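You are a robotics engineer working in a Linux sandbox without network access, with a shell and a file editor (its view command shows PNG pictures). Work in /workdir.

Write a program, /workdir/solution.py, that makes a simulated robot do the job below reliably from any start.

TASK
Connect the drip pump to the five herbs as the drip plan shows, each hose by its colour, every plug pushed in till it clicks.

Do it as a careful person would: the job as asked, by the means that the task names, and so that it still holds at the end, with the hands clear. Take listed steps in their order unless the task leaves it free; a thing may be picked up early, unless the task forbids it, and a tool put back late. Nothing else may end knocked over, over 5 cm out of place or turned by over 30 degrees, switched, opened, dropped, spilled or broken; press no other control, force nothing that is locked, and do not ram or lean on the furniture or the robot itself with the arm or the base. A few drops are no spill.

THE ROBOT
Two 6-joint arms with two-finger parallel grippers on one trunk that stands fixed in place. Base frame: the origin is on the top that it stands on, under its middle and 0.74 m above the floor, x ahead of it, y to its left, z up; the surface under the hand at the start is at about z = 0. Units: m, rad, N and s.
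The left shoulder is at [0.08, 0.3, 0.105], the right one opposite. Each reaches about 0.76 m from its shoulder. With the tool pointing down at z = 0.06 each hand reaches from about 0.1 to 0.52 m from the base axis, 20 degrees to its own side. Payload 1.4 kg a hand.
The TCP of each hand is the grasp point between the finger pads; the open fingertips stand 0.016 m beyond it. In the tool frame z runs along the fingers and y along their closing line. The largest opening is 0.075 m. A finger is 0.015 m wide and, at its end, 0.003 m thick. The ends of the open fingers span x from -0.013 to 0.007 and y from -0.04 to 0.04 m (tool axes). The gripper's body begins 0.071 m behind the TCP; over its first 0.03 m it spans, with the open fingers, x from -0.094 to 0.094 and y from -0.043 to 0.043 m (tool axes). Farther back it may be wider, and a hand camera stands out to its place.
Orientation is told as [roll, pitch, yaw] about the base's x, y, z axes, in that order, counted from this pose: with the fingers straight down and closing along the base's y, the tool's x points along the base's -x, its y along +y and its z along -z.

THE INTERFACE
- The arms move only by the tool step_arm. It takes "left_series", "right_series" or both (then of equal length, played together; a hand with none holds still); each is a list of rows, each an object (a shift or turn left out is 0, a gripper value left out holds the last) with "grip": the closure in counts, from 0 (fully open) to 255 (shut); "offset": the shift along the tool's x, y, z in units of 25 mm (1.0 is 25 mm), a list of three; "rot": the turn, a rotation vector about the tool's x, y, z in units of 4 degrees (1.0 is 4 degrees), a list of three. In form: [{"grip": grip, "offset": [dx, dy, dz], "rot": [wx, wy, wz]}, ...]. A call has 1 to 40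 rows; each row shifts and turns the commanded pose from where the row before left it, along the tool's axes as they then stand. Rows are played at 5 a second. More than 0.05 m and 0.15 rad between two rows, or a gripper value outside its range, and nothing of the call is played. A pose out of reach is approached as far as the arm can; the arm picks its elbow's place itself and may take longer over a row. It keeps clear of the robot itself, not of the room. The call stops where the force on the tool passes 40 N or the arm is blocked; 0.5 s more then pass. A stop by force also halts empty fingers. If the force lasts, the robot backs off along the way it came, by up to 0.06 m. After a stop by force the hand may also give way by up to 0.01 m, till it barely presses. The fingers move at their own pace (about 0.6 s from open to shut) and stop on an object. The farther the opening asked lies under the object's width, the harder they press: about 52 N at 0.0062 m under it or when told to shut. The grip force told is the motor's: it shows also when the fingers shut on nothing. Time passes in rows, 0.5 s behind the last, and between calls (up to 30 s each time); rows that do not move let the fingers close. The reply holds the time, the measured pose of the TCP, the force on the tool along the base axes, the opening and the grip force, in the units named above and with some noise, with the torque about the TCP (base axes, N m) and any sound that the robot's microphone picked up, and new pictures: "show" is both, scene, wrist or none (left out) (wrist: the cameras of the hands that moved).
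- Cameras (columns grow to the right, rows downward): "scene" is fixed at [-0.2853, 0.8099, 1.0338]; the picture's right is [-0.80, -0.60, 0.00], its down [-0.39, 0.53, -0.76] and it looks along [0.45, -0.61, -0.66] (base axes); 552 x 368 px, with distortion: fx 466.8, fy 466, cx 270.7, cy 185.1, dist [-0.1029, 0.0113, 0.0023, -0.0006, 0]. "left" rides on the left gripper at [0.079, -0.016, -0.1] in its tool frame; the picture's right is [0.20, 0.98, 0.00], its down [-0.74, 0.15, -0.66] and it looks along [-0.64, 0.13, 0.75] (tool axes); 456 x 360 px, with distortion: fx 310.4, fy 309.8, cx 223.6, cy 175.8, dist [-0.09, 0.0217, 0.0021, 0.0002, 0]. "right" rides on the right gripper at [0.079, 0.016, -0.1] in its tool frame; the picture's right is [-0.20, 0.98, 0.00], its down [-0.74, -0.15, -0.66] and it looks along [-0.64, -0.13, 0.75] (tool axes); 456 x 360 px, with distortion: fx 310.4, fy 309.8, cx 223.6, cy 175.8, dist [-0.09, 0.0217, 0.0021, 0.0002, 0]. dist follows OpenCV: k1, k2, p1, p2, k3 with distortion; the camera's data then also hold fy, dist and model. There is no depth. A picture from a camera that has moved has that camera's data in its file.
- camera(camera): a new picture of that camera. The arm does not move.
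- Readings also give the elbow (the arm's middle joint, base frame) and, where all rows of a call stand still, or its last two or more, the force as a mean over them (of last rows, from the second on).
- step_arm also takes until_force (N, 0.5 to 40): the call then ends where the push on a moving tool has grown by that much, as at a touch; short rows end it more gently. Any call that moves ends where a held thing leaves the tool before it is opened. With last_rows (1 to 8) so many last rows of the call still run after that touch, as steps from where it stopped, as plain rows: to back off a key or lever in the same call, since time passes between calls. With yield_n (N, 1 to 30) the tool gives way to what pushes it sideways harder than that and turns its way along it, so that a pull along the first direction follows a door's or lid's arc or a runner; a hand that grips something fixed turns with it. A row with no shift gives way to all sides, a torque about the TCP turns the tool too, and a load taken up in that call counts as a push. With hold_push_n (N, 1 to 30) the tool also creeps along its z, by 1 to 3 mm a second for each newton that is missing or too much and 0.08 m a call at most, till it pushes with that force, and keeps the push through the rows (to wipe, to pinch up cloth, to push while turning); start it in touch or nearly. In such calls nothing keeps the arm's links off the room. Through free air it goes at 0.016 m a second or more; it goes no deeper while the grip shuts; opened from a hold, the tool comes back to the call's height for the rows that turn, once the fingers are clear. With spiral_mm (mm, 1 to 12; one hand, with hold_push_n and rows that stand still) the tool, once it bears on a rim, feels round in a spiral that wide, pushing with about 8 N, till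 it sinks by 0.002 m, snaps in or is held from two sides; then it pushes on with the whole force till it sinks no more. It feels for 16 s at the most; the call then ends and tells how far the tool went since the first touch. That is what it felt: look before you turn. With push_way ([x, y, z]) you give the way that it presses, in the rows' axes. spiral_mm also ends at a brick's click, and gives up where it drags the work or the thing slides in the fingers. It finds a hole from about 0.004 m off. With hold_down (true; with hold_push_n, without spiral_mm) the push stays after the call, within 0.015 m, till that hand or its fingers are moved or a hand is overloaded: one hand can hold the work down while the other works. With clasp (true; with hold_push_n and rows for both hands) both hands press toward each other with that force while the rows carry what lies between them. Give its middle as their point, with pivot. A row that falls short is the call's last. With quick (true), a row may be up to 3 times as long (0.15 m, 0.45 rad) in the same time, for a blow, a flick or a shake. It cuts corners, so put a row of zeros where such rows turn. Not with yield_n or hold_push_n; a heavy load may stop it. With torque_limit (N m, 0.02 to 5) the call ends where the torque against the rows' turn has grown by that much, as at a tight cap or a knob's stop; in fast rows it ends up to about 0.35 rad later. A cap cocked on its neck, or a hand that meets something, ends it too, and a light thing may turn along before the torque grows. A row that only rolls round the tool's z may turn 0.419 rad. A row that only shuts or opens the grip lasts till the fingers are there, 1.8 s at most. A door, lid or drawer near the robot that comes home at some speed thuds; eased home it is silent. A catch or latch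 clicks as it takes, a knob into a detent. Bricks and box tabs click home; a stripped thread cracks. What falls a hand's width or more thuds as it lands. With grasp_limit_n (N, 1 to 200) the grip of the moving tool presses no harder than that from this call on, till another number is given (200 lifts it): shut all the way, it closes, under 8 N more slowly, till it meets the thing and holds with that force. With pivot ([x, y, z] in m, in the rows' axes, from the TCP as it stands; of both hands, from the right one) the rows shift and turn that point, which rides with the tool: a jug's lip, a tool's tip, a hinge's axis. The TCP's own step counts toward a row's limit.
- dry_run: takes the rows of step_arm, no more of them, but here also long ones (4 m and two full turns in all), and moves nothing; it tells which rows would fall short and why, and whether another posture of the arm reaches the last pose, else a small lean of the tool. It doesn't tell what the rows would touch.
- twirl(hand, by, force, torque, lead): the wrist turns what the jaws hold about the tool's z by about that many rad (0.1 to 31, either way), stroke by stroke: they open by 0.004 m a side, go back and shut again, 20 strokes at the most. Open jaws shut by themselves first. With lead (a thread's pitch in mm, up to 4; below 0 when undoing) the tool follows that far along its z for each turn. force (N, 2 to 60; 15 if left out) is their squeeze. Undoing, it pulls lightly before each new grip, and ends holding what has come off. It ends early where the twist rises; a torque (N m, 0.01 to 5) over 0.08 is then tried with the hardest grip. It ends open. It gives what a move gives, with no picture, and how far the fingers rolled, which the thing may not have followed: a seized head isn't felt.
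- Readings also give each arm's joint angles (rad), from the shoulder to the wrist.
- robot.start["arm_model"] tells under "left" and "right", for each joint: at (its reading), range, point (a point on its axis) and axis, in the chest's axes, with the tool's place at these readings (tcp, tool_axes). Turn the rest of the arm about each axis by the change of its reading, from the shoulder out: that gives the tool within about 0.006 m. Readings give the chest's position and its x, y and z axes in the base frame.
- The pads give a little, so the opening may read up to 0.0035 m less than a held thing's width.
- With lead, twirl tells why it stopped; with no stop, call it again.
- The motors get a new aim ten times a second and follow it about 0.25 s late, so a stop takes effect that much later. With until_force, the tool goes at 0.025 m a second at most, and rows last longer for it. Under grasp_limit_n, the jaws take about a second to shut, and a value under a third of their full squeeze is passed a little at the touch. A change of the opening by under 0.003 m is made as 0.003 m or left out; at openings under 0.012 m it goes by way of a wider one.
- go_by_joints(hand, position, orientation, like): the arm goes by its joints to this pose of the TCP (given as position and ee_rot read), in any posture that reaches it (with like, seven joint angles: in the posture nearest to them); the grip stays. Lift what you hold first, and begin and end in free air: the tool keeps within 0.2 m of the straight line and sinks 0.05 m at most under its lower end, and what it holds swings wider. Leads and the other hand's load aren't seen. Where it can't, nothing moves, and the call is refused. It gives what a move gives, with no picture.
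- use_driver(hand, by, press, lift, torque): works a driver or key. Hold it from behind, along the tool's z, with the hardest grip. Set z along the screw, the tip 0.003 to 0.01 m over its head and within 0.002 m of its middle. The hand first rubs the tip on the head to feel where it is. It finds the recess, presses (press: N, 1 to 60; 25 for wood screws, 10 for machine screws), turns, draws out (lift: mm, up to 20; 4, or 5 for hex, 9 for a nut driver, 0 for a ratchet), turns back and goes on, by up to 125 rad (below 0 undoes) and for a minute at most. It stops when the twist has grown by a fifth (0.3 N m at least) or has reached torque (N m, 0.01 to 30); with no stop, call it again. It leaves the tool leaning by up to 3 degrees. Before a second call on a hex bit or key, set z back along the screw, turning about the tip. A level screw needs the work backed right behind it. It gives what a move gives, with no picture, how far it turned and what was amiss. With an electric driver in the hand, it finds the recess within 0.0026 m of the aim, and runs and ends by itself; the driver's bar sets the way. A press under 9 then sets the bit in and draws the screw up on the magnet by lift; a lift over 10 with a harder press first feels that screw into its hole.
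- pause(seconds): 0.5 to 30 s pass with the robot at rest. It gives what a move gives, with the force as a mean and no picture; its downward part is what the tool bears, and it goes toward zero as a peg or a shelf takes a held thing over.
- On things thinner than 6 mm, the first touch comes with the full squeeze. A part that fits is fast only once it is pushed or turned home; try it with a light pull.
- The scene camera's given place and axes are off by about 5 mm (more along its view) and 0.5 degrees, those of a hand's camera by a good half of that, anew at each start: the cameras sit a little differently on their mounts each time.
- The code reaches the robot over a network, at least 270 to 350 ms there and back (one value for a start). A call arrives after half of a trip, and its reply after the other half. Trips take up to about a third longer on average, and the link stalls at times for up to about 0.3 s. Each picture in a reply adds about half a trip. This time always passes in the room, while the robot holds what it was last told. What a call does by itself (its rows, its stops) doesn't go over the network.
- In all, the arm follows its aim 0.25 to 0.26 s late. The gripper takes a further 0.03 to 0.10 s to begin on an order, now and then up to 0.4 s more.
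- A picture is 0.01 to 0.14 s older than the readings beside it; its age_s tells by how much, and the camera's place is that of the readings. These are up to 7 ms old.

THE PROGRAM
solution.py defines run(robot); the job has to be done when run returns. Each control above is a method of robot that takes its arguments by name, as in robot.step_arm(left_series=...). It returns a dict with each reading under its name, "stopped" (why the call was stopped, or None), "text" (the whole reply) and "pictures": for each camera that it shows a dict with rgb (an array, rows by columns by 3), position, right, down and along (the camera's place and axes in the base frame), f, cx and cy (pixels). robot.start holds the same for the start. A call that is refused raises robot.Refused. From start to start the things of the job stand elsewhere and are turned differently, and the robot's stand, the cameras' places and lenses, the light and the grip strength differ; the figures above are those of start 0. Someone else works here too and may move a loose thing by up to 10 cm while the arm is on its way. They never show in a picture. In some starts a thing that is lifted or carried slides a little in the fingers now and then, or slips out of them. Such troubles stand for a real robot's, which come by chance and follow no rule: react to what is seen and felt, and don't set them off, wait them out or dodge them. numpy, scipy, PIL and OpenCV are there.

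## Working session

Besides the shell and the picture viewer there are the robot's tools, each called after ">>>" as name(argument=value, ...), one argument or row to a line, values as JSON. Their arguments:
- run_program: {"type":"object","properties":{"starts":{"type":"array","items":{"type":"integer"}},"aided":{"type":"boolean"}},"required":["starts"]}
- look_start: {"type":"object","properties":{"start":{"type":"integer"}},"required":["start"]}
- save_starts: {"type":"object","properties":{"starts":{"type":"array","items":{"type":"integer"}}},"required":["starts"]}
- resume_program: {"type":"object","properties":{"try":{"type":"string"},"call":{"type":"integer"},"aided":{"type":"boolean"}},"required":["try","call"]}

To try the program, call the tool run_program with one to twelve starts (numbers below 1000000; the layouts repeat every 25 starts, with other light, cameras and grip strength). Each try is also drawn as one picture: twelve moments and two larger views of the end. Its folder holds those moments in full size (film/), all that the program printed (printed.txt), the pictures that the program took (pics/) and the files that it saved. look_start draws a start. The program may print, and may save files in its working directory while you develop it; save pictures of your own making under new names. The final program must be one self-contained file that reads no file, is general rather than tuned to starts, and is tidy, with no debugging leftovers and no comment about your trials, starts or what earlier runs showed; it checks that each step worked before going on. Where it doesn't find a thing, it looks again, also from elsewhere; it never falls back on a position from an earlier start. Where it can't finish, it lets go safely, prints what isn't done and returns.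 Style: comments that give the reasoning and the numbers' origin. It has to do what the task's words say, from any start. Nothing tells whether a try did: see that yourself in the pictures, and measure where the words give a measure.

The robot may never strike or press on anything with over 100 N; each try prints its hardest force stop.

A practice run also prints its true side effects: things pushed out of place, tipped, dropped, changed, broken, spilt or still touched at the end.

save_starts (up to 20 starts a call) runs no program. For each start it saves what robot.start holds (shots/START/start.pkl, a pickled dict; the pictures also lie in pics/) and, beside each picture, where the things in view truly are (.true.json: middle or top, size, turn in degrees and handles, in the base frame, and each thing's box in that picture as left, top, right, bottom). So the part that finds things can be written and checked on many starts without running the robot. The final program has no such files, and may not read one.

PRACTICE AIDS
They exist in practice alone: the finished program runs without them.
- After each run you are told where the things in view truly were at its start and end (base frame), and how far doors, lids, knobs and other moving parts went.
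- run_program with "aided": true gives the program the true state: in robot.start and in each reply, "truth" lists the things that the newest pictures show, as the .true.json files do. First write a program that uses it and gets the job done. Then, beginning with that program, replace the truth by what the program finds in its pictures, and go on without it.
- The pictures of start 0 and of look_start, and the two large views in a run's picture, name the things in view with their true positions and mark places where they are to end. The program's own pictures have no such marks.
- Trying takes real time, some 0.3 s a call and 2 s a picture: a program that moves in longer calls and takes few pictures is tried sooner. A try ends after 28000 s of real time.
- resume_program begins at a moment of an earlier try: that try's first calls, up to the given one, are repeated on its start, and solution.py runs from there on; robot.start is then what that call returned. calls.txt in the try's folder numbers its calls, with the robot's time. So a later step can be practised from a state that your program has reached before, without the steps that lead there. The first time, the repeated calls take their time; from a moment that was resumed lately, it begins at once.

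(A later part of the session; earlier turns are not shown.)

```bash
            print("   travel fell short", arm.name, np.round(arm.read[0] - arm.aim[0], 3), self.reply["text"][-150:])  #DBG
        return view


EOF
cat > dev/t_survey.py <<'EOF'
SURVEY = [(0.20, 0.30, 0.15, 10, 15), (0.32, 0.30, 0.08, 0, 40), (0.26, 0.20, 0.13, -35, 15),
          (0.17, 0.12, 0.19, -65, 20), (0.26, -0.04, 0.08, -60, 38), (0.26, 0.0, 0.14, -5, 20),
          (0.32, 0.04, 0.08, 0, 40), (0.22, 0.04, 0.14, 45, 12), (0.27, 0.27, 0.10, 55, 30)]

def survey(rig):
    for arm in rig.arms:
        rig.slide(arm, np.array([0.27, 0.28 * arm.side, 0.16]), hand_axes(0, np.radians(12)))
    def park(arm):
        rig.travel(arm, arm.reach(np.array([0.2, 0.45 * arm.side, 0.16]), hand_axes(0.7 * arm.side, 0.45))[0])
    park(rig.arms[1])
    views = []
    for arm in rig.arms:
        q = arm.reach(np.array([0.2, 0.2 * arm.side, 0.12]), hand_axes(-0.9 * arm.side, 0.1))[0]
        q2 = arm.reach(np.array([0.2, 0.3 * arm.side, 0.1]), hand_axes(-0.5 * arm.side, 0.0))[0]
        q3 = arm.reach(np.array([0.22, 0.36 * arm.side, 0.08]), hand_axes(0.3 * arm.side, 0.0))[0]
        mine = [rig.travel(arm, x, rest=2, look=True, grip=OPEN) for x in (q, q2, q3)]
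        tips = [find_fingertips(v) for v in mine]
        shifts = [mount_shift(v, t) for v, t in zip(mine, tips) if t is not None]
        print(arm.name, 'shift', np.round(np.array(shifts) * 1000, 1).tolist())
        arm.prior[12:15] = arm.calibration[12:15] = np.median(shifts, axis=0)
        for x, y, z, yaw, tilt in SURVEY:
            q, miss = arm.reach(np.array([x, y * arm.side, z]), hand_axes(np.radians(yaw) * arm.side, np.radians(tilt)))
            if miss > 0.002: print('miss', x, y, z, miss)
            mine.append(rig.travel(arm, q, rest=2, look=True, grip=SHUT))
        arm.table_colour = np.median([c for c in (v.table_colour() for v in mine) if c is not None], axis=0)
        views += mine
        q, miss = arm.reach(np.array([0.22, 0.04 * arm.side, 0.3]), hand_axes(0, np.radians(75)))
        rig.tag = 'plan'
        rig.travel(arm, q, rest=1, look=True)
        rig.tag = ''
        park(arm)
    adj = Adjustment(rig.arms, views, rig.panel)
    print('fit', adj.run(), 'panel', adj.panel.middle, adj.panel.yaw)
    rig.panel = adj.panel
    rig.take(rig.robot.step_arm(left_series=[{}], show='scene'))
    return adj
EOF
cat > dev/t1.py <<'EOF'

def run(robot):
    rig = Rig(robot)
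    try:
        adj = survey(rig)
    finally:
        pickle.dump((robot.start, rig.log), open('log.pkl', 'wb'))
EOF
cat src/[1-5]*.py dev/t_survey.py dev/t1.py > solution.py
cat > tmp/chk.py <<'EOF'
from solution import *
np.set_printoptions(precision=3,suppress=True)
class R: start=pickle.load(open('shots/3/start.pkl','rb'))
rig=Rig(R)
for arm in rig.arms:
    print(arm.axes.round(2).tolist())
    for x,y,z,yaw,tilt in SURVEY+[(.22,.04,.3,0,75),(.2,.2,.12,-51,6),(.2,.3,.1,-29,0),(.22,.36,.08,17,0),(.2,.45,.16,40,26)]:
        q,m=arm.reach(np.array([x,y*arm.side,z]),hand_axes(np.radians(yaw)*arm.side,np.radians(tilt)))
        print(q,round(m,4),np.array(rig.clearance(arm,q)))
    print(arm.outline(arm.q,.03)[-6:].mean(0),arm.read[0])
EOF
python3 tmp/chk.py
```

```text
[[0.0, 0.0, -1.0], [0.0, 1.0, 0.0], [0.0, 1.0, 0.0], [0.0, 1.0, 0.0], [1.0, -0.0, 0.01], [-0.01, 0.01, 1.0]]
[ 0.001 -0.571  2.115  1.329  1.616  0.17 ] 0.0 [0.054 0.133]
[ 0.    -0.512  2.493  0.445  1.571  0.   ] 0.0 [0.046 0.063]
[ 0.463 -0.26   2.017  1.114  1.533 -0.143] 0.0 [0.041 0.113]
[ 1.013 -0.346  1.844  1.285  1.529 -0.114] 0.0 [0.083 0.173]
[ 1.037  0.073  2.026  0.362  1.565 -0.008] 0.0 [0.096 0.063]
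[1.018 0.245 1.476 1.196 1.849 0.9  ] 0.0 [0.091 0.123]
[0.948 0.091 1.983 0.599 2.121 0.818] 0.0 [0.069 0.063]
[0.992 0.134 1.601 1.446 1.776 1.782] 0.0 [0.115 0.123]
[ 0.349 -0.335  2.206  1.113  2.076  1.271] 0.0 [0.086 0.083]
[ 1.529 -0.041  1.49   1.496  2.878  1.378] 0.0009 [0.168 0.227]
[ 0.656 -0.316  2.096  1.251  1.547 -0.233] 0.0 [0.042 0.103]
[ 0.119 -0.357  2.215  1.277  1.571 -0.387] 0.0 [0.033 0.084]
[-0.346 -0.205  2.188  1.153  1.571 -0.049] 0.0 [0.013 0.064]
[-0.843 -0.495  2.073  1.1    1.507 -0.131] 0.0 [0.04  0.143]
[0.536 0.298 0.291] [0.399 0.297 0.124]
[[0.0, 0.0, 1.0], [-0.21, 0.98, 0.0], [-0.21, 0.98, 0.0], [-0.21, 0.98, 0.0], [-0.98, -0.21, -0.01], [0.0, 0.01, -1.0]]
[ 0.    -0.571  2.115  1.329  1.616  0.169] 0.0 [0.054 0.133]
[-0.    -0.512  2.493  0.446  1.571 -0.   ] 0.0 [0.046 0.063]
[ 0.463 -0.26   2.017  1.115  1.533 -0.143] 0.0 [0.041 0.113]
[ 1.013 -0.346  1.844  1.285  1.529 -0.114] 0.0 [0.083 0.173]
[ 1.037  0.073  2.026  0.363  1.565 -0.008] 0.0 [0.096 0.063]
[1.017 0.245 1.476 1.196 1.849 0.9  ] 0.0 [0.091 0.123]
[0.948 0.091 1.983 0.599 2.121 0.817] 0.0 [0.069 0.063]
[0.992 0.133 1.602 1.446 1.776 1.782] 0.0 [0.115 0.123]
[ 0.348 -0.335  2.206  1.114  2.076  1.27 ] 0.0 [0.086 0.083]
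[ 1.528 -0.041  1.49   1.496  2.878  1.378] 0.0009 [0.168 0.227]
[ 0.656 -0.316  2.096  1.252  1.546 -0.233] 0.0 [0.042 0.103]
[ 0.119 -0.357  2.215  1.277  1.571 -0.387] 0.0 [0.033 0.084]
[-0.346 -0.205  2.188  1.153  1.571 -0.05 ] 0.0 [0.013 0.064]
[-0.844 -0.495  2.073  1.1    1.507 -0.131] 0.0 [0.04  0.143]
[ 0.524 -0.201  0.297] [ 0.389 -0.219  0.131]
```

```bash
cd /workdir && ls -la . src dev runs
```

```text
.:
total 84
drwxr-xr-x  9 agent agent  4096 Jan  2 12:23 .
drwxr-xr-x 22 root  root   4096 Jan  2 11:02 ..
drwxr-xr-x  2 agent agent  4096 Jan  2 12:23 dev
drwxr-xr-x  2 agent agent  4096 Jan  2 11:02 pics
drwxr-xr-x  9 agent agent  4096 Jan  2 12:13 runs
drwxr-xr-x 27 agent agent  4096 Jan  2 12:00 shots
-rw-r--r--  1 agent agent 37891 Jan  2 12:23 solution.py
drwxr-xr-x  2 agent agent  4096 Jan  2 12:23 src
drwxr-xr-x  3 agent agent  4096 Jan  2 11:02 start0
drwxr-xr-x  2 agent agent  4096 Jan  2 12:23 tmp
-rw-r--r--  1 agent agent   411 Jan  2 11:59 tools.py

dev:
total 44
drwxr-xr-x 2 agent agent 4096 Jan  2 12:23 .
drwxr-xr-x 9 agent agent 4096 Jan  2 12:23 ..
-rw-r--r-- 1 agent agent 2074 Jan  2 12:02 base0.py
-rw-r--r-- 1 agent agent 1868 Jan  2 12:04 cam0.py
-rw-r--r-- 1 agent agent 2044 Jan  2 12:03 e1.py
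-rw-r--r-- 1 agent agent 2057 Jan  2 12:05 e2.py
-rw-r--r-- 1 agent agent 1338 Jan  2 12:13 e3.py
-rw-r--r-- 1 agent agent 4285 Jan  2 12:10 plug0.py
-rw-r--r-- 1 agent agent  153 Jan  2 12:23 t1.py
-rw-r--r-- 1 agent agent 2141 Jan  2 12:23 t_survey.py

runs:
total 36
drwxr-xr-x 9 agent agent 4096 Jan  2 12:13 .
drwxr-xr-x 9 agent agent 4096 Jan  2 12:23 ..
drwxr-xr-x 3 agent agent 4096 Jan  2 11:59 002_start1
drwxr-xr-x 4 agent agent 4096 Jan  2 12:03 004_start3
drwxr-xr-x 4 agent agent 4096 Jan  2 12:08 005_start0
drwxr-xr-x 4 agent agent 4096 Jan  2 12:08 005_start11
drwxr-xr-x 4 agent agent 4096 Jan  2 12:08 005_start18
drwxr-xr-x 4 agent agent 4096 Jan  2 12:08 005_start5
drwxr-xr-x 4 agent agent 4096 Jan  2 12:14 006_start5

src:
total 52
drwxr-xr-x 2 agent agent  4096 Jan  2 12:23 .
drwxr-xr-x 9 agent agent  4096 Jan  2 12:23 ..
-rw-r--r-- 1 agent agent  3356 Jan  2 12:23 10_head.py
-rw-r--r-- 1 agent agent  6653 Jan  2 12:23 20_arm.py
-rw-r--r-- 1 agent agent 13376 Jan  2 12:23 30_vision.py
-rw-r--r-- 1 agent agent  5724 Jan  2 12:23 40_calib.py
-rw-r--r-- 1 agent agent  6488 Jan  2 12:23 50_motion.py
```

```bash
cd /workdir && cat src/10_head.py src/20_arm.py
```

```text
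"""Connect the drip pump to the herbs as the drip plan shows.

The arms' readings are off by degrees, so the program first calibrates each arm against what
its hand camera sees. It then reads the plan and takes the plugs one by one: find, grasp, line
up with the socket in the hand camera, push till it clicks, check.

Units are m, rad and N. "True" poses are calibrated ones; "read" poses are the robot's own.
"""
import pickle  #DBG

import cv2
import numpy as np
from scipy.optimize import least_squares
from scipy.spatial.transform import Rotation

UP = np.array([0.0, 0.0, 1.0])

# The parts' sizes, measured in calibrated hand-camera pictures.
BARREL_R, BARREL_HALF = 0.008, 0.013    # a plug's coloured barrel; its middle is the plug's origin
PIN_R, PIN_END = 0.003, 0.027           # the brass pin ahead of it
COLLAR_R, COLLAR_END = 0.004, 0.020     # the black collar behind it
HOSE_R, HOSE_LENGTH = 0.003, 0.43
SOCKET_Z, PANEL_TOP = 0.048, 0.10       # pump and racks stand in one row, their fronts flush
# Places along that row, to the left of the pump's middle: outlets 1 to 5, then the six pots.
OUTLETS = [0.08, 0.04, 0.0, -0.04, -0.08]
POTS = [0.38, 0.28, 0.18, -0.18, -0.28, -0.38]
SOCKETS = np.array(OUTLETS + POTS)

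# Hose colours as (log R/G, log B/G) once the grey table is made neutral; brass reads as yellow.
CHROMA = {"red": (1.15, -0.12), "green": (-0.35, -0.68), "blue": (-0.5, 0.45),
          "yellow": (0.2, -1.0)}
COLOURS = list(CHROMA) + ["white"]

# A finger's front edge slopes by 42 degrees. With the hand leaning back that much from the plug,
# the finger stays behind the barrel's front and the hand's body clears the pump's tank.
TILT = np.radians(41)


class Trouble(Exception):
    """A step did not work out; the caller decides whether to try again."""


# ---------------------------------------------------------------------------- geometry

POINTING_DOWN = np.diag([-1.0, 1.0, -1.0])


def turn(vector):
    return cv2.Rodrigues(np.asarray(vector, float))[0]


def turn_vector(matrix):
    return Rotation.from_matrix(matrix).as_rotvec()


def wrap(angle):
    return (angle + np.pi) % (2 * np.pi) - np.pi


def heading(yaw, pitch=0.0):
    return np.array([np.cos(yaw) * np.cos(pitch), np.sin(yaw) * np.cos(pitch), np.sin(pitch)])


def hand_axes(yaw, tilt, roll=0.0):
    """Tool axes with the fingers tilted from straight down toward yaw, rolled about that heading."""
    return turn(yaw * UP) @ turn([roll, 0, 0]) @ turn([0, -tilt, 0]) @ POINTING_DOWN


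class Panel:
    """The common front of the pump and the racks."""

    def __init__(self, x, y, yaw):
        self.middle = np.array([x, y, SOCKET_Z])
        self.yaw = yaw
        self.inward = heading(yaw)
        self.left = heading(yaw + np.pi / 2)

    def socket(self, index):
        return self.middle + np.multiply.outer(SOCKETS[index], self.left)

    def gap(self, points):
        """How far points lie in front of the panel."""
        return (self.middle - points) @ self.inward

    def clearance(self, points):
        """Distance to the panel, to the tank and plants (9 mm behind it, 0.19 m high) and to the
        plan's board (0.1 m behind it)."""
        gap, z = self.gap(points), points[..., 2]
        return np.min([np.maximum(gap, z - PANEL_TOP), np.maximum(gap + 0.009, z - 0.19),
                       gap + 0.1], axis=0)


# ---------------------------------------------------------------------------- arms

class Arm:
    """One arm's kinematics, calibration and latest readings."""

    JOINTS = [0, 1, 3, 4, 5, 6]         # the readings' third joint is a dummy
    # The calibration: six joint offsets, a shift of the whole arm, the wrist's sag (pitch and yaw
    # per N m, play in pitch), and the camera's shift and turn on its mount; as prior and spread.
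    PRIOR = np.r_[np.zeros(9), np.radians([0.7, 0.3, 0.3]), np.zeros(6)]
    SPREAD = np.r_[np.radians([0.7, 0.5, 1.2, 2.5, 2.5, 3.0]), 0.012, 0.006, 0.006,
                   np.radians([0.3, 0.4, 0.1]), [0.0006] * 3, np.radians([0.25] * 3)]

    def __init__(self, start, name):
        self.name = name
        self.side = 1 if name == "left" else -1
        model, chest = start["arm_model"][name], np.array(start["chest position"])
        self.zero = np.array(model["at"])[self.JOINTS]
        self.limits = np.array(model["range"])[self.JOINTS]
        self.points = np.array(model["point"])[self.JOINTS] + chest
        axes = np.array(model["axis"])[self.JOINTS]
        self.axes = axes / np.linalg.norm(axes, axis=1, keepdims=True)
        self.tcp = np.array(model["tcp"]) + chest
        self.tool = Rotation.from_matrix(np.array(model["tool_axes"]).T).as_matrix()
        self.prior = self.PRIOR.copy()
        self.calibration = self.prior.copy()
        self.table_colour = None
        self.note(start)
        self.aim = self.read            # the commanded pose, which rows are relative to

    def note(self, reply):
        self.q = np.array(reply[self.name + "_joint angles"])[self.JOINTS]
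        self.read = (np.array(reply[self.name + "_position"]),
                     Rotation.from_euler("xyz", reply[self.name + "_ee_rot"]).as_matrix()
                     @ POINTING_DOWN)
        self.opening = reply[self.name + "_finger_gap"]
        self.force = np.array(reply.get(self.name + "_mean force", reply[self.name + "_ft_force"]))

    def chain(self, q):
        """The TCP's place and axes, and a point on and the direction of each joint's axis."""
        axes, shift = np.eye(3), np.zeros(3)
        points, directions = np.empty((6, 3)), np.empty((6, 3))
        for i in range(6):
            points[i], directions[i] = axes @ self.points[i] + shift, axes @ self.axes[i]
            axes = axes @ turn(self.axes[i] * (q[i] - self.zero[i]))
            shift = points[i] - axes @ self.points[i]
        return axes @ self.tcp + shift, axes @ self.tool, points, directions

    def wrist_load(self, q):
        """The weight's torque on the wrist's pitch and yaw joints, from rough link masses."""
        place, axes, points, directions = self.chain(q)
        masses = np.array([0.45, 0.4, 0.6])
        centres = np.array([(points[3] + points[4]) / 2, points[5], place + axes @ [-0.04, 0, -0.11]])
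        return np.array([np.cross(masses[j - 3:] @ (centres[j - 3:] - points[j]), -9.8 * UP)
                         @ directions[j] for j in (3, 4)])

    @staticmethod
    def joint_error(load, calibration):
        error = calibration[:6].copy()
        error[3:5] += calibration[9:11] * load
        error[3] += calibration[11] * np.tanh(load[0] / 0.05)
        return error

    def true_pose(self, q):
        place, axes, _, _ = self.chain(q + self.joint_error(self.wrist_load(q), self.calibration))
        return place + self.calibration[6:9], axes

    @property
    def pose(self):
        """The TCP's true pose now. The read pose is finer than the read joints, so these only
        supply the correction."""
        place, axes = self.true_pose(self.q)
        plain_place, plain_axes, _, _ = self.chain(self.q)
        return place + self.read[0] - plain_place, axes @ plain_axes.T @ self.read[1]

    def solve(self, place, axes, q, margin=0.04):
        """Joint readings that give this true pose, or come nearest to it, and what is missing
        (in m; a turn counts with a lever of 0.1 m)."""
        q = np.array(q, float)
        low, high = self.limits[:, 0] + margin, self.limits[:, 1] - margin
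        low[2] = 0.3                    # a straight elbow is a singularity
        for step in range(40):
            if step % 3 == 0:
                error = self.joint_error(self.wrist_load(q), self.calibration)
            at, now, points, directions = self.chain(q + error)
            miss = np.r_[place - self.calibration[6:9] - at, 0.1 * turn_vector(axes @ now.T)]
            jacobian = np.vstack([np.cross(directions, at - points).T, 0.1 * directions.T])
            pull = jacobian.T @ miss
            jacobian[:, ((q <= low) & (pull < 0)) | ((q >= high) & (pull > 0))] = 0
            change = np.linalg.solve(jacobian.T @ jacobian + 2e-5 * np.eye(6), jacobian.T @ miss)
            size = np.abs(change).max()
            q = np.clip(q + change * 0.5 / max(size, 0.5), low, high)
            if size < 2e-4 and step % 3 == 0:
                break
        return q, np.linalg.norm(miss)

    def reach(self, place, axes):
        """As solve, from a posture that faces the place with the wrist turned toward the goal."""
        base = self.points[0]
        bearing = np.arctan2(place[1] - base[1], place[0] - base[0])
        forward = -axes[:, 0] + axes[:, 2]
        twist = wrap(np.arctan2(forward[1], forward[0]) - bearing)
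        return self.solve(place, axes, [bearing * self.axes[0, 2], 0.3, 1.7, 1.0, 1.57,
                                        np.clip(twist * self.side, -2, 2)])

    def outline(self, q, opening):
        """Points on the hand's outline: the fingertips first, then the rest."""
        place, axes, points, directions = self.chain(
            q + self.joint_error(self.wrist_load(q), self.calibration))
        half = opening / 2
        corners = [(0.007, half + 0.003, 0.016), (-0.005, half + 0.003, 0.016),
                   (-0.025, half + 0.008, -0.009), (-0.049, half + 0.014, -0.027),
                   (0.007, half + 0.012, -0.02), (0.007, 0.043, -0.06), (0.01, 0.043, -0.09),
                   (-0.09, 0.043, -0.06), (-0.094, 0.043, -0.1), (-0.075, 0.03, -0.19)]
        local = [(x, s * y, z) for x, y, z in corners for s in (1, -1)]
        # The camera is a 25 mm cube on a stalk.
        local += [(0.085 + x, y - 0.017 * self.side, -0.105 + z)
                  for x, z in ((0.015, 0.012), (0.015, -0.015)) for y in (-0.013, 0.013)]
        # The wrist's yaw motor sticks out 0.055 m along its axis.
        motor = points[4] + 0.055 * self.side * directions[4] + 0.03 * np.r_[np.eye(3), -np.eye(3)]
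        return np.vstack([place + np.array(local) @ axes.T, motor]) + self.calibration[6:9]
```

```bash
cd /workdir && cat src/30_vision.py src/40_calib.py
```

```text
# ---------------------------------------------------------------------------- pictures

class View:
    """A picture with its camera's true pose."""

    def __init__(self, picture, arm=None):
        self.rgb = picture["rgb"]
        self.height, self.width = self.rgb.shape[:2]
        self.matrix = np.array([[picture["f"], 0, picture["cx"]], [0, picture["fy"], picture["cy"]],
                                [0, 0, 1.0]])
        self.focal = picture["f"]
        self.distortion = np.array(picture["dist"], float)
        axes = Rotation.from_matrix(np.array([picture[k] for k in ("right", "down", "along")]).T)
        self.read = (np.array(picture["position"], float), axes.as_matrix())
        self.place, self.axes = self.read
        self.arm = arm
        self._shades = None
        if arm:
            self.q, self.load = arm.q, arm.wrist_load(arm.q)
            self.plain_tool = arm.chain(arm.q)[:2]
            self.calibrate(arm.calibration)

    def calibrate(self, calibration):
        """Work out where the hand and its camera truly were."""
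        place, axes, _, _ = self.arm.chain(self.q + self.arm.joint_error(self.load, calibration))
        place = place + calibration[6:9]
        change = axes @ self.plain_tool[1].T
        self.tool = (place, axes)
        self.place = place + change @ (self.read[0] - self.plain_tool[0]) + axes @ calibration[12:15]
        self.axes = turn(axes @ calibration[15:18]) @ change @ self.read[1]

    def project(self, points):
        local = (np.atleast_2d(points) - self.place) @ self.axes
        x, y = (local[:, :2] / np.maximum(local[:, 2:], 1e-4)).T
        k1, k2, p1, p2, k3 = self.distortion
        r2 = np.minimum(x * x + y * y, 1.5)     # the lens model only holds within the picture
        radial = 1 + k1 * r2 + k2 * r2 ** 2 + k3 * r2 ** 3
        x, y = np.clip(x, -5, 5), np.clip(y, -5, 5)
        bent = np.c_[x * radial + 2 * p1 * x * y + p2 * (r2 + 2 * x * x),
                     y * radial + 2 * p2 * x * y + p1 * (r2 + 2 * y * y)]
        return bent * np.diag(self.matrix)[:2] + self.matrix[:2, 2]

    def rays(self, pixels):
        flat = cv2.undistortPoints(np.asarray(pixels, float).reshape(-1, 1, 2), self.matrix,
                                   self.distortion).reshape(-1, 2)
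        rays = np.c_[flat, np.ones(len(flat))] @ self.axes.T
        return rays / np.linalg.norm(rays, axis=1, keepdims=True)

    def hit(self, pixels, point, normal=UP):
        """Where the pixels' rays meet a plane; far away for rays that don't."""
        rays = self.rays(pixels)
        length = (point - self.place) @ normal / (rays @ normal + 1e-12)
        return self.place + rays * np.where(length > 0, length, 100.0)[:, None]

    def margin(self, pixels):
        """How far pixels lie inside the picture."""
        return np.minimum(pixels, [self.width - 1, self.height - 1] - pixels).min(axis=-1)

    def table_colour(self):
        """The colour of the bare table between the robot and the racks, if enough of it shows."""
        rows, columns = np.mgrid[2:self.height:4, 2:self.width:4].reshape(2, -1)
        points = self.hit(np.c_[columns, rows], np.zeros(3))
        on_table = (points[:, 0] > 0.1) & (points[:, 0] < 0.38) & (np.abs(points[:, 1]) < 0.5)
        colours = cv2.blur(self.rgb, (3, 3))[rows, columns][on_table] + 4.0
        colours = colours[(colours.min(axis=1) > 65) & (colours.max(axis=1) < 1.5 * colours.min(axis=1))]
        return np.median(colours, axis=0) if len(colours) > 150 else None

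    @property
    def shades(self):
        """For each hose colour, and for "dark", a map from 0 to 1 of how much a pixel is of it."""
        if self._shades is None:
            neutral = self.arm.table_colour if self.arm else self.table_colour()
            pixels = (cv2.GaussianBlur(self.rgb.astype(np.float32), (0, 0), 0.6) + 4) \
                / neutral.astype(np.float32)
            a, b = np.log(pixels[..., 0] / pixels[..., 1]), np.log(pixels[..., 2] / pixels[..., 1])
            value, saturation = pixels.max(axis=2), np.hypot(a, b)
            shades = {"dark": np.clip((0.6 - value) / 0.25, 0, 1)}
            for colour, (ca, cb) in CHROMA.items():
                # A pixel on an edge lies on the line from grey to the colour; wood and pots lie off it.
                size = np.hypot(ca, cb)
                share, off = (a * ca + b * cb) / size ** 2, np.abs(a * cb - b * ca) / size
                shades[colour] = (np.clip((share - 0.2) / 0.5, 0, 1)
                                  * np.clip((0.17 + 0.12 * share - off) / 0.08, 0, 1)
                                  * np.clip((value - 0.15) / 0.1, 0, 1))
            # White is told from the table by being 1.5 times as bright as the table around it.
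            grey = pixels.mean(axis=2)
            table = np.where((saturation < 0.15) & (grey > 0.55), grey, 1.0)[::4, ::4]
            table = cv2.medianBlur(np.clip(table * 100, 0, 255).astype(np.uint8), 27) / 100
            table = cv2.resize(table, (self.width, self.height))
            shades["white"] = (np.clip((grey / table - 1.05) / 0.25, 0, 1)
                               * np.clip((0.25 - saturation) / 0.1, 0, 1))
            self._shades = shades
        return self._shades


def find_fingertips(view):
    """Pixels of the open fingers' two tips, where they stand out against a bright ground."""
    value = cv2.GaussianBlur(view.rgb.max(axis=2).astype(np.float32), (0, 0), 0.6)
    tips = []
    for column, row in view.project(view.tool[0] + FINGERTIPS @ view.tool[1].T).round().astype(int):
        patch = cv2.resize(value[row - 16:row + 24, column - 24:column + 24], None, fx=4, fy=4)
        dark, bright = np.percentile(patch, [5, 75])
        _, labels = cv2.connectedComponents((patch < (dark + bright) / 2).astype(np.uint8))
        finger = np.bincount(labels[-1], minlength=2)[1:].argmax() + 1
        rows, columns = np.nonzero(labels == finger)
        if bright < 1.4 * dark or len(rows) < 400 or rows.min() == 0:
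            return None
        end = rows < rows.min() + 12
        tips.append((np.array([columns[end].mean(), rows[end].mean()]) + 0.5) / 4 - 0.5
                    + [column - 24, row - 16])
    return np.array(tips)


# What find_fingertips marks, in the tool frame: just inside each finger's rear corner.
FINGERTIPS = np.array([[0.006, -0.0388, 0.0152], [0.006, 0.0388, 0.0152]])


def find_rings(view):
    """Pixels of the sockets' middles: bright ellipses with a dark hole in the middle."""
    grey = cv2.GaussianBlur(view.rgb.astype(np.float32).mean(axis=2), (0, 0), 0.6)
    groups = []
    for level in (45, 55, 70, 85, 105, 130, 160):       # the rings are metal and vary in brightness
        contours, tree = cv2.findContours((grey > level).astype(np.uint8), cv2.RETR_CCOMP,
                                          cv2.CHAIN_APPROX_NONE)
        for contour, (_, _, hole, parent) in zip(contours, tree[0] if contours else []):
            if parent >= 0 or hole < 0 or not 15 <= len(contour) <= 200:
                continue
            middle, (short, long), _ = cv2.fitEllipse(contour)
            if (short > 0.4 * long
                    and abs(cv2.contourArea(contour) / (np.pi * short * long / 4) - 1) < 0.06
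                    and np.linalg.norm(contours[hole].reshape(-1, 2).mean(axis=0) - middle) < 0.1 * long):
                same = [g for g in groups if np.linalg.norm(np.subtract(g[0], middle)) < 3]
                if same:
                    same[0].append(middle)
                else:
                    groups.append([middle])
    return np.array([np.median(g, axis=0) for g in groups]).reshape(-1, 2)


class Plug:
    """A plug's colour, the middle of its barrel and the way that its pin points."""

    def __init__(self, colour, place, axis):
        self.colour, self.place, self.axis = colour, place, axis

    @property
    def yaw(self):
        return np.arctan2(self.axis[1], self.axis[0])


class PlugPatch:
    """The pixels around a plug in one view, to be compared with the plug's silhouette."""

    def __init__(self, view, colour, place):
        self.view, self.colour = view, colour
        self.pixel = np.linalg.norm(place - view.place) / view.focal       # its size at the plug
        column, row = view.project(place)[0].round().astype(int)
        reach = int(0.039 / self.pixel) + 2
        step = max(1, reach // 24)
        rows, columns = np.mgrid[row - reach:row + reach + 1:step,
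                                 column - reach:column + reach + 1:step].reshape(2, -1)
        inside = view.margin(np.c_[columns, rows]) >= 0
        rows, columns = rows[inside], columns[inside]
        self.rays = view.rays(np.c_[columns, rows]) if len(rows) else np.zeros((0, 3))
        seen = {name: shade[rows, columns] for name, shade in view.shades.items()}
        self.own, self.brass, self.dark = seen[colour], seen["yellow"], seen["dark"]
        # Fingers and other hoses may hide the plug, so their pixels tell little.
        hiding = [shade for name, shade in seen.items() if name not in (colour, "yellow")]
        self.weight = 1 - 0.8 * np.max(hiding, axis=0)

    def cover(self, place, axis, blur=0.5):
        """How much of each pixel the barrel, the pin, the collar and the hose's end take."""
        offset = self.view.place - place
        cosine = self.rays @ axis
        sine = np.sqrt(np.maximum(1 - cosine ** 2, 1e-6))
        across = np.abs(self.rays @ np.cross(offset, axis)) / sine
        along = (offset @ axis - cosine * (self.rays @ offset)) / sine

        def cylinder(start, end, radius, bevel):
            cap = np.sqrt(np.maximum((radius - bevel) ** 2 - across ** 2, 0)) * np.abs(cosine)
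            side = across - radius + bevel
            ends = np.maximum((start + bevel) * sine - along, along - (end - bevel) * sine) - cap
            outside = (np.hypot(np.maximum(side, 0), np.maximum(ends, 0))
                       + np.minimum(np.maximum(side, ends), 0) - bevel)
            return 1 / (1 + np.exp(np.clip(outside / (blur * self.pixel), -30, 30)))

        parts = [cylinder(BARREL_HALF, PIN_END, PIN_R, 0.002),
                 cylinder(-BARREL_HALF, BARREL_HALF, BARREL_R, 0.0012),
                 cylinder(-COLLAR_END, -BARREL_HALF, COLLAR_R, 0.0005),
                 cylinder(-COLLAR_END - 0.006, -COLLAR_END, HOSE_R, 0.0005)]
        free = 1.0
        for i in range(4) if offset @ axis > 0 else range(3, -1, -1):     # nearer parts hide the rest
            parts[i], free = parts[i] * free, free * (1 - parts[i])
        return parts

    def misfit(self, place, axis, blur=0.5):
        pin, barrel, collar, hose = self.cover(place, axis, blur)
        if self.colour == "yellow":
            return np.r_[self.weight * (pin + barrel + hose - self.own), 0.7 * collar * (1 - self.dark)]
        return np.r_[self.weight * (barrel + hose - self.own), self.weight * (pin - self.brass),
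                     0.7 * collar * (1 - self.dark)]

    def match(self, place, axis):
        """The shares of the barrel, the pin and the collar that have their colours."""
        pin, barrel, collar, _ = self.cover(place, axis)
        return [part @ shade / max(part.sum(), 1.0)
                for part, shade in ((barrel, self.own), (pin, self.brass), (collar, self.dark))]


def find_plugs(view, colour, panel):
    """The plugs of one colour that lie on the table in this view."""
    # A barrel is where the colour is 16 mm wide; the hose is only 6 mm.
    width = cv2.distanceTransform((view.shades[colour] > 0.4).astype(np.uint8), cv2.DIST_L2, 5)
    smooth = cv2.GaussianBlur(width, (0, 0), 1.0)
    rows, columns = np.nonzero((smooth >= cv2.dilate(smooth, np.ones((5, 5)))) & (width > 1.5))
    if not len(rows):
        return []
    places = view.hit(np.c_[columns, rows], BARREL_R * UP)
    sizes = width[rows, columns] * ((places - view.place) @ view.axes[:, 2]) / view.focal / BARREL_R
    likely = ((sizes > 0.6) & (sizes < 1.6) & (panel.gap(places) > -0.015) & (places[:, 0] > -0.05)
              & (np.abs(places[:, 1]) < 0.7))
    plugs, tried = [], []
    for i in sorted(np.flatnonzero(likely), key=lambda i: -sizes[i]):
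        if any(np.linalg.norm(places[i] - p) < 0.012 for p in tried):
            continue
        tried.append(places[i])
        patch = PlugPatch(view, colour, places[i])
        yaw = min(np.radians(np.arange(0, 360, 20)),
                  key=lambda y: np.square(patch.misfit(places[i], heading(y), 1.0)).sum())
        fits = [least_squares(lambda v: patch.misfit(np.r_[v[:2], BARREL_R], heading(v[2])),
                              [*places[i][:2], y], x_scale=[0.002, 0.002, 0.1], max_nfev=12, ftol=1e-3)
                for y in (yaw, yaw + np.pi)]
        best = min(fits, key=lambda fit: fit.cost).x
        plug = Plug(colour, np.r_[best[:2], BARREL_R], heading(best[2]))
        plug.barrel, plug.pin, plug.collar = patch.match(plug.place, plug.axis)
        plug.view, plug.pixel = view, view.project(plug.place)[0]
        plug.whole = view.margin(view.project(
            plug.place + np.outer([PIN_END, -COLLAR_END], plug.axis))).min() > 0
        plug.range = np.linalg.norm(plug.place - view.place)
        if plug.barrel > 0.5 and max(plug.pin, plug.collar) > 0.2 \
                and all(np.linalg.norm(plug.place - p.place) > 0.015 for p in plugs):
            plugs.append(plug)
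    return plugs


# ---------------------------------------------------------------------------- calibration

def mount_shift(view, tips):
    """The camera's shift on its mount (tool axes) that puts the fingertips where they are seen."""
    place, axes = view.tool
    return least_squares(lambda shift: (view.project(place + (FINGERTIPS - shift) @ axes.T) - tips).ravel(),
                         np.zeros(3), x_scale=0.001).x + view.arm.calibration[12:15]


class Adjustment:
    """Fits the arms' calibrations and the panel's place to the plugs and sockets seen in many
    views. The plugs fix the table's plane, the sockets' spacing fixes the scale."""

    def __init__(self, arms, views, panel):
        self.arms, self.views, self.panel = arms, views, panel
        self.rings = [find_rings(view) for view in views]
        self.ring_marks = [(np.zeros(0, int), np.zeros((0, 2))) for _ in views]
        self.plug_marks = [[] for _ in views]
        self.plugs = []
        seen = [(i, plug) for i, view in enumerate(views) for colour in COLOURS
                for plug in find_plugs(view, colour, Panel(panel.middle[0] + 0.05, 0, 0))
                if plug.whole and plug.barrel > 0.7 and plug.range < 0.55]
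        # Uncalibrated views agree within 0.12 m, and a hose's two ends lie far wider apart.
        for i, plug in sorted(seen, key=lambda item: item[1].range):
            same = [k for k, other in enumerate(self.plugs) if other.colour == plug.colour
                    and np.linalg.norm(other.place - plug.place) < 0.12]
            if not same:
                self.plugs.append(plug)
            self.plug_marks[i].append((same[0] if same else len(self.plugs) - 1, plug.pixel))

    def match_rings(self):
        """Place the row of sockets by vote, then name each ring seen."""
        hits = [view.hit(rings, SOCKET_Z * UP) for view, rings in zip(self.views, self.rings) if len(rings)]
        if sum(map(len, hits)) < 12:
            raise Trouble("too few sockets were seen")
        x = np.median(np.vstack(hits)[:, 0])
        best = None
        for yaw in np.radians(np.arange(-12, 12.1, 1.5)):
            panel = Panel(x, 0, yaw)
            points = np.vstack([view.hit(rings, panel.middle, panel.inward)
                                for view, rings in zip(self.views, self.rings) if len(rings)])
            along = (points[np.abs(points[:, 2] - SOCKET_Z) < 0.02] - panel.middle) @ panel.left
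            for shift in np.arange(-0.2, 0.2, 0.003):
                off = np.abs(along[:, None] - shift - SOCKETS).min(axis=1)
                votes = np.maximum(1 - off / 0.015, 0).sum()
                if best is None or votes > best[0]:
                    best = (votes, Panel(*(panel.middle + shift * panel.left)[:2], yaw))
        self.panel = best[1]
        self.name_rings(0.018)

    def name_rings(self, tolerance):
        sockets = self.panel.socket(slice(None))
        for i, (view, rings) in enumerate(zip(self.views, self.rings)):
            if len(rings):
                points = view.hit(rings, self.panel.middle, self.panel.inward)
                off = np.linalg.norm(points[:, None] - sockets, axis=2)
                near = off.min(axis=1) < tolerance
                self.ring_marks[i] = (off.argmin(axis=1)[near], rings[near])

    def fit(self):
        """Returns the median error in pixels of each arm's views."""
        size = len(Arm.PRIOR)
        count = size * len(self.arms)
        prior = np.r_[np.concatenate([arm.prior for arm in self.arms]), self.panel.middle[:2],
                      self.panel.yaw, np.ravel([[*plug.place[:2], BARREL_R] for plug in self.plugs])]
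        # A plug may lie on another hose, so its height is only nearly known.
        spread = np.r_[np.tile(Arm.SPREAD, len(self.arms)), 0.1, 0.1, 0.1,
                       np.tile([0.2, 0.2, 0.0006], len(self.plugs))]
        values = prior.copy()
        values[:count] = np.concatenate([arm.calibration for arm in self.arms])
        posed = {}

        def errors(values):
            sockets = Panel(*values[count:count + 3]).socket(slice(None))
            plugs = values[count + 3:].reshape(-1, 3)
            result = []
            for view, marks, (names, rings) in zip(self.views, self.plug_marks, self.ring_marks):
                calibration = values[size * self.arms.index(view.arm):][:size]
                if posed.get(view) != calibration.tobytes():
                    posed[view] = calibration.tobytes()
                    view.calibrate(calibration)
                points = np.vstack([sockets[names]] + [plugs[k] for k, _ in marks])
                result.append((view.project(points) - np.vstack([rings] + [p for _, p in marks])).ravel())
            return result

        # Marks are good to half a pixel; the robust loss drops a plug that was moved meanwhile.
        for loss in ("soft_l1", "cauchy"):
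            values = least_squares(lambda v: np.r_[np.concatenate(errors(v)) / 0.5, (v - prior) / spread],
                                   values, x_scale=np.minimum(spread, 0.01), loss=loss, f_scale=2.5,
                                   max_nfev=15, ftol=1e-4).x
        for k, arm in enumerate(self.arms):
            arm.calibration = values[size * k:size * (k + 1)]
        self.panel = Panel(*values[count:count + 3])
        for plug, place in zip(self.plugs, values[count + 3:].reshape(-1, 3)):
            plug.place = place
        left = errors(values)
        return [np.median(np.abs(np.concatenate([e for e, view in zip(left, self.views) if view.arm is arm])))
                for arm in self.arms]

    def run(self):
        self.fit()
        self.match_rings()
        self.fit()
        self.name_rings(0.005)
        return self.fit()
```

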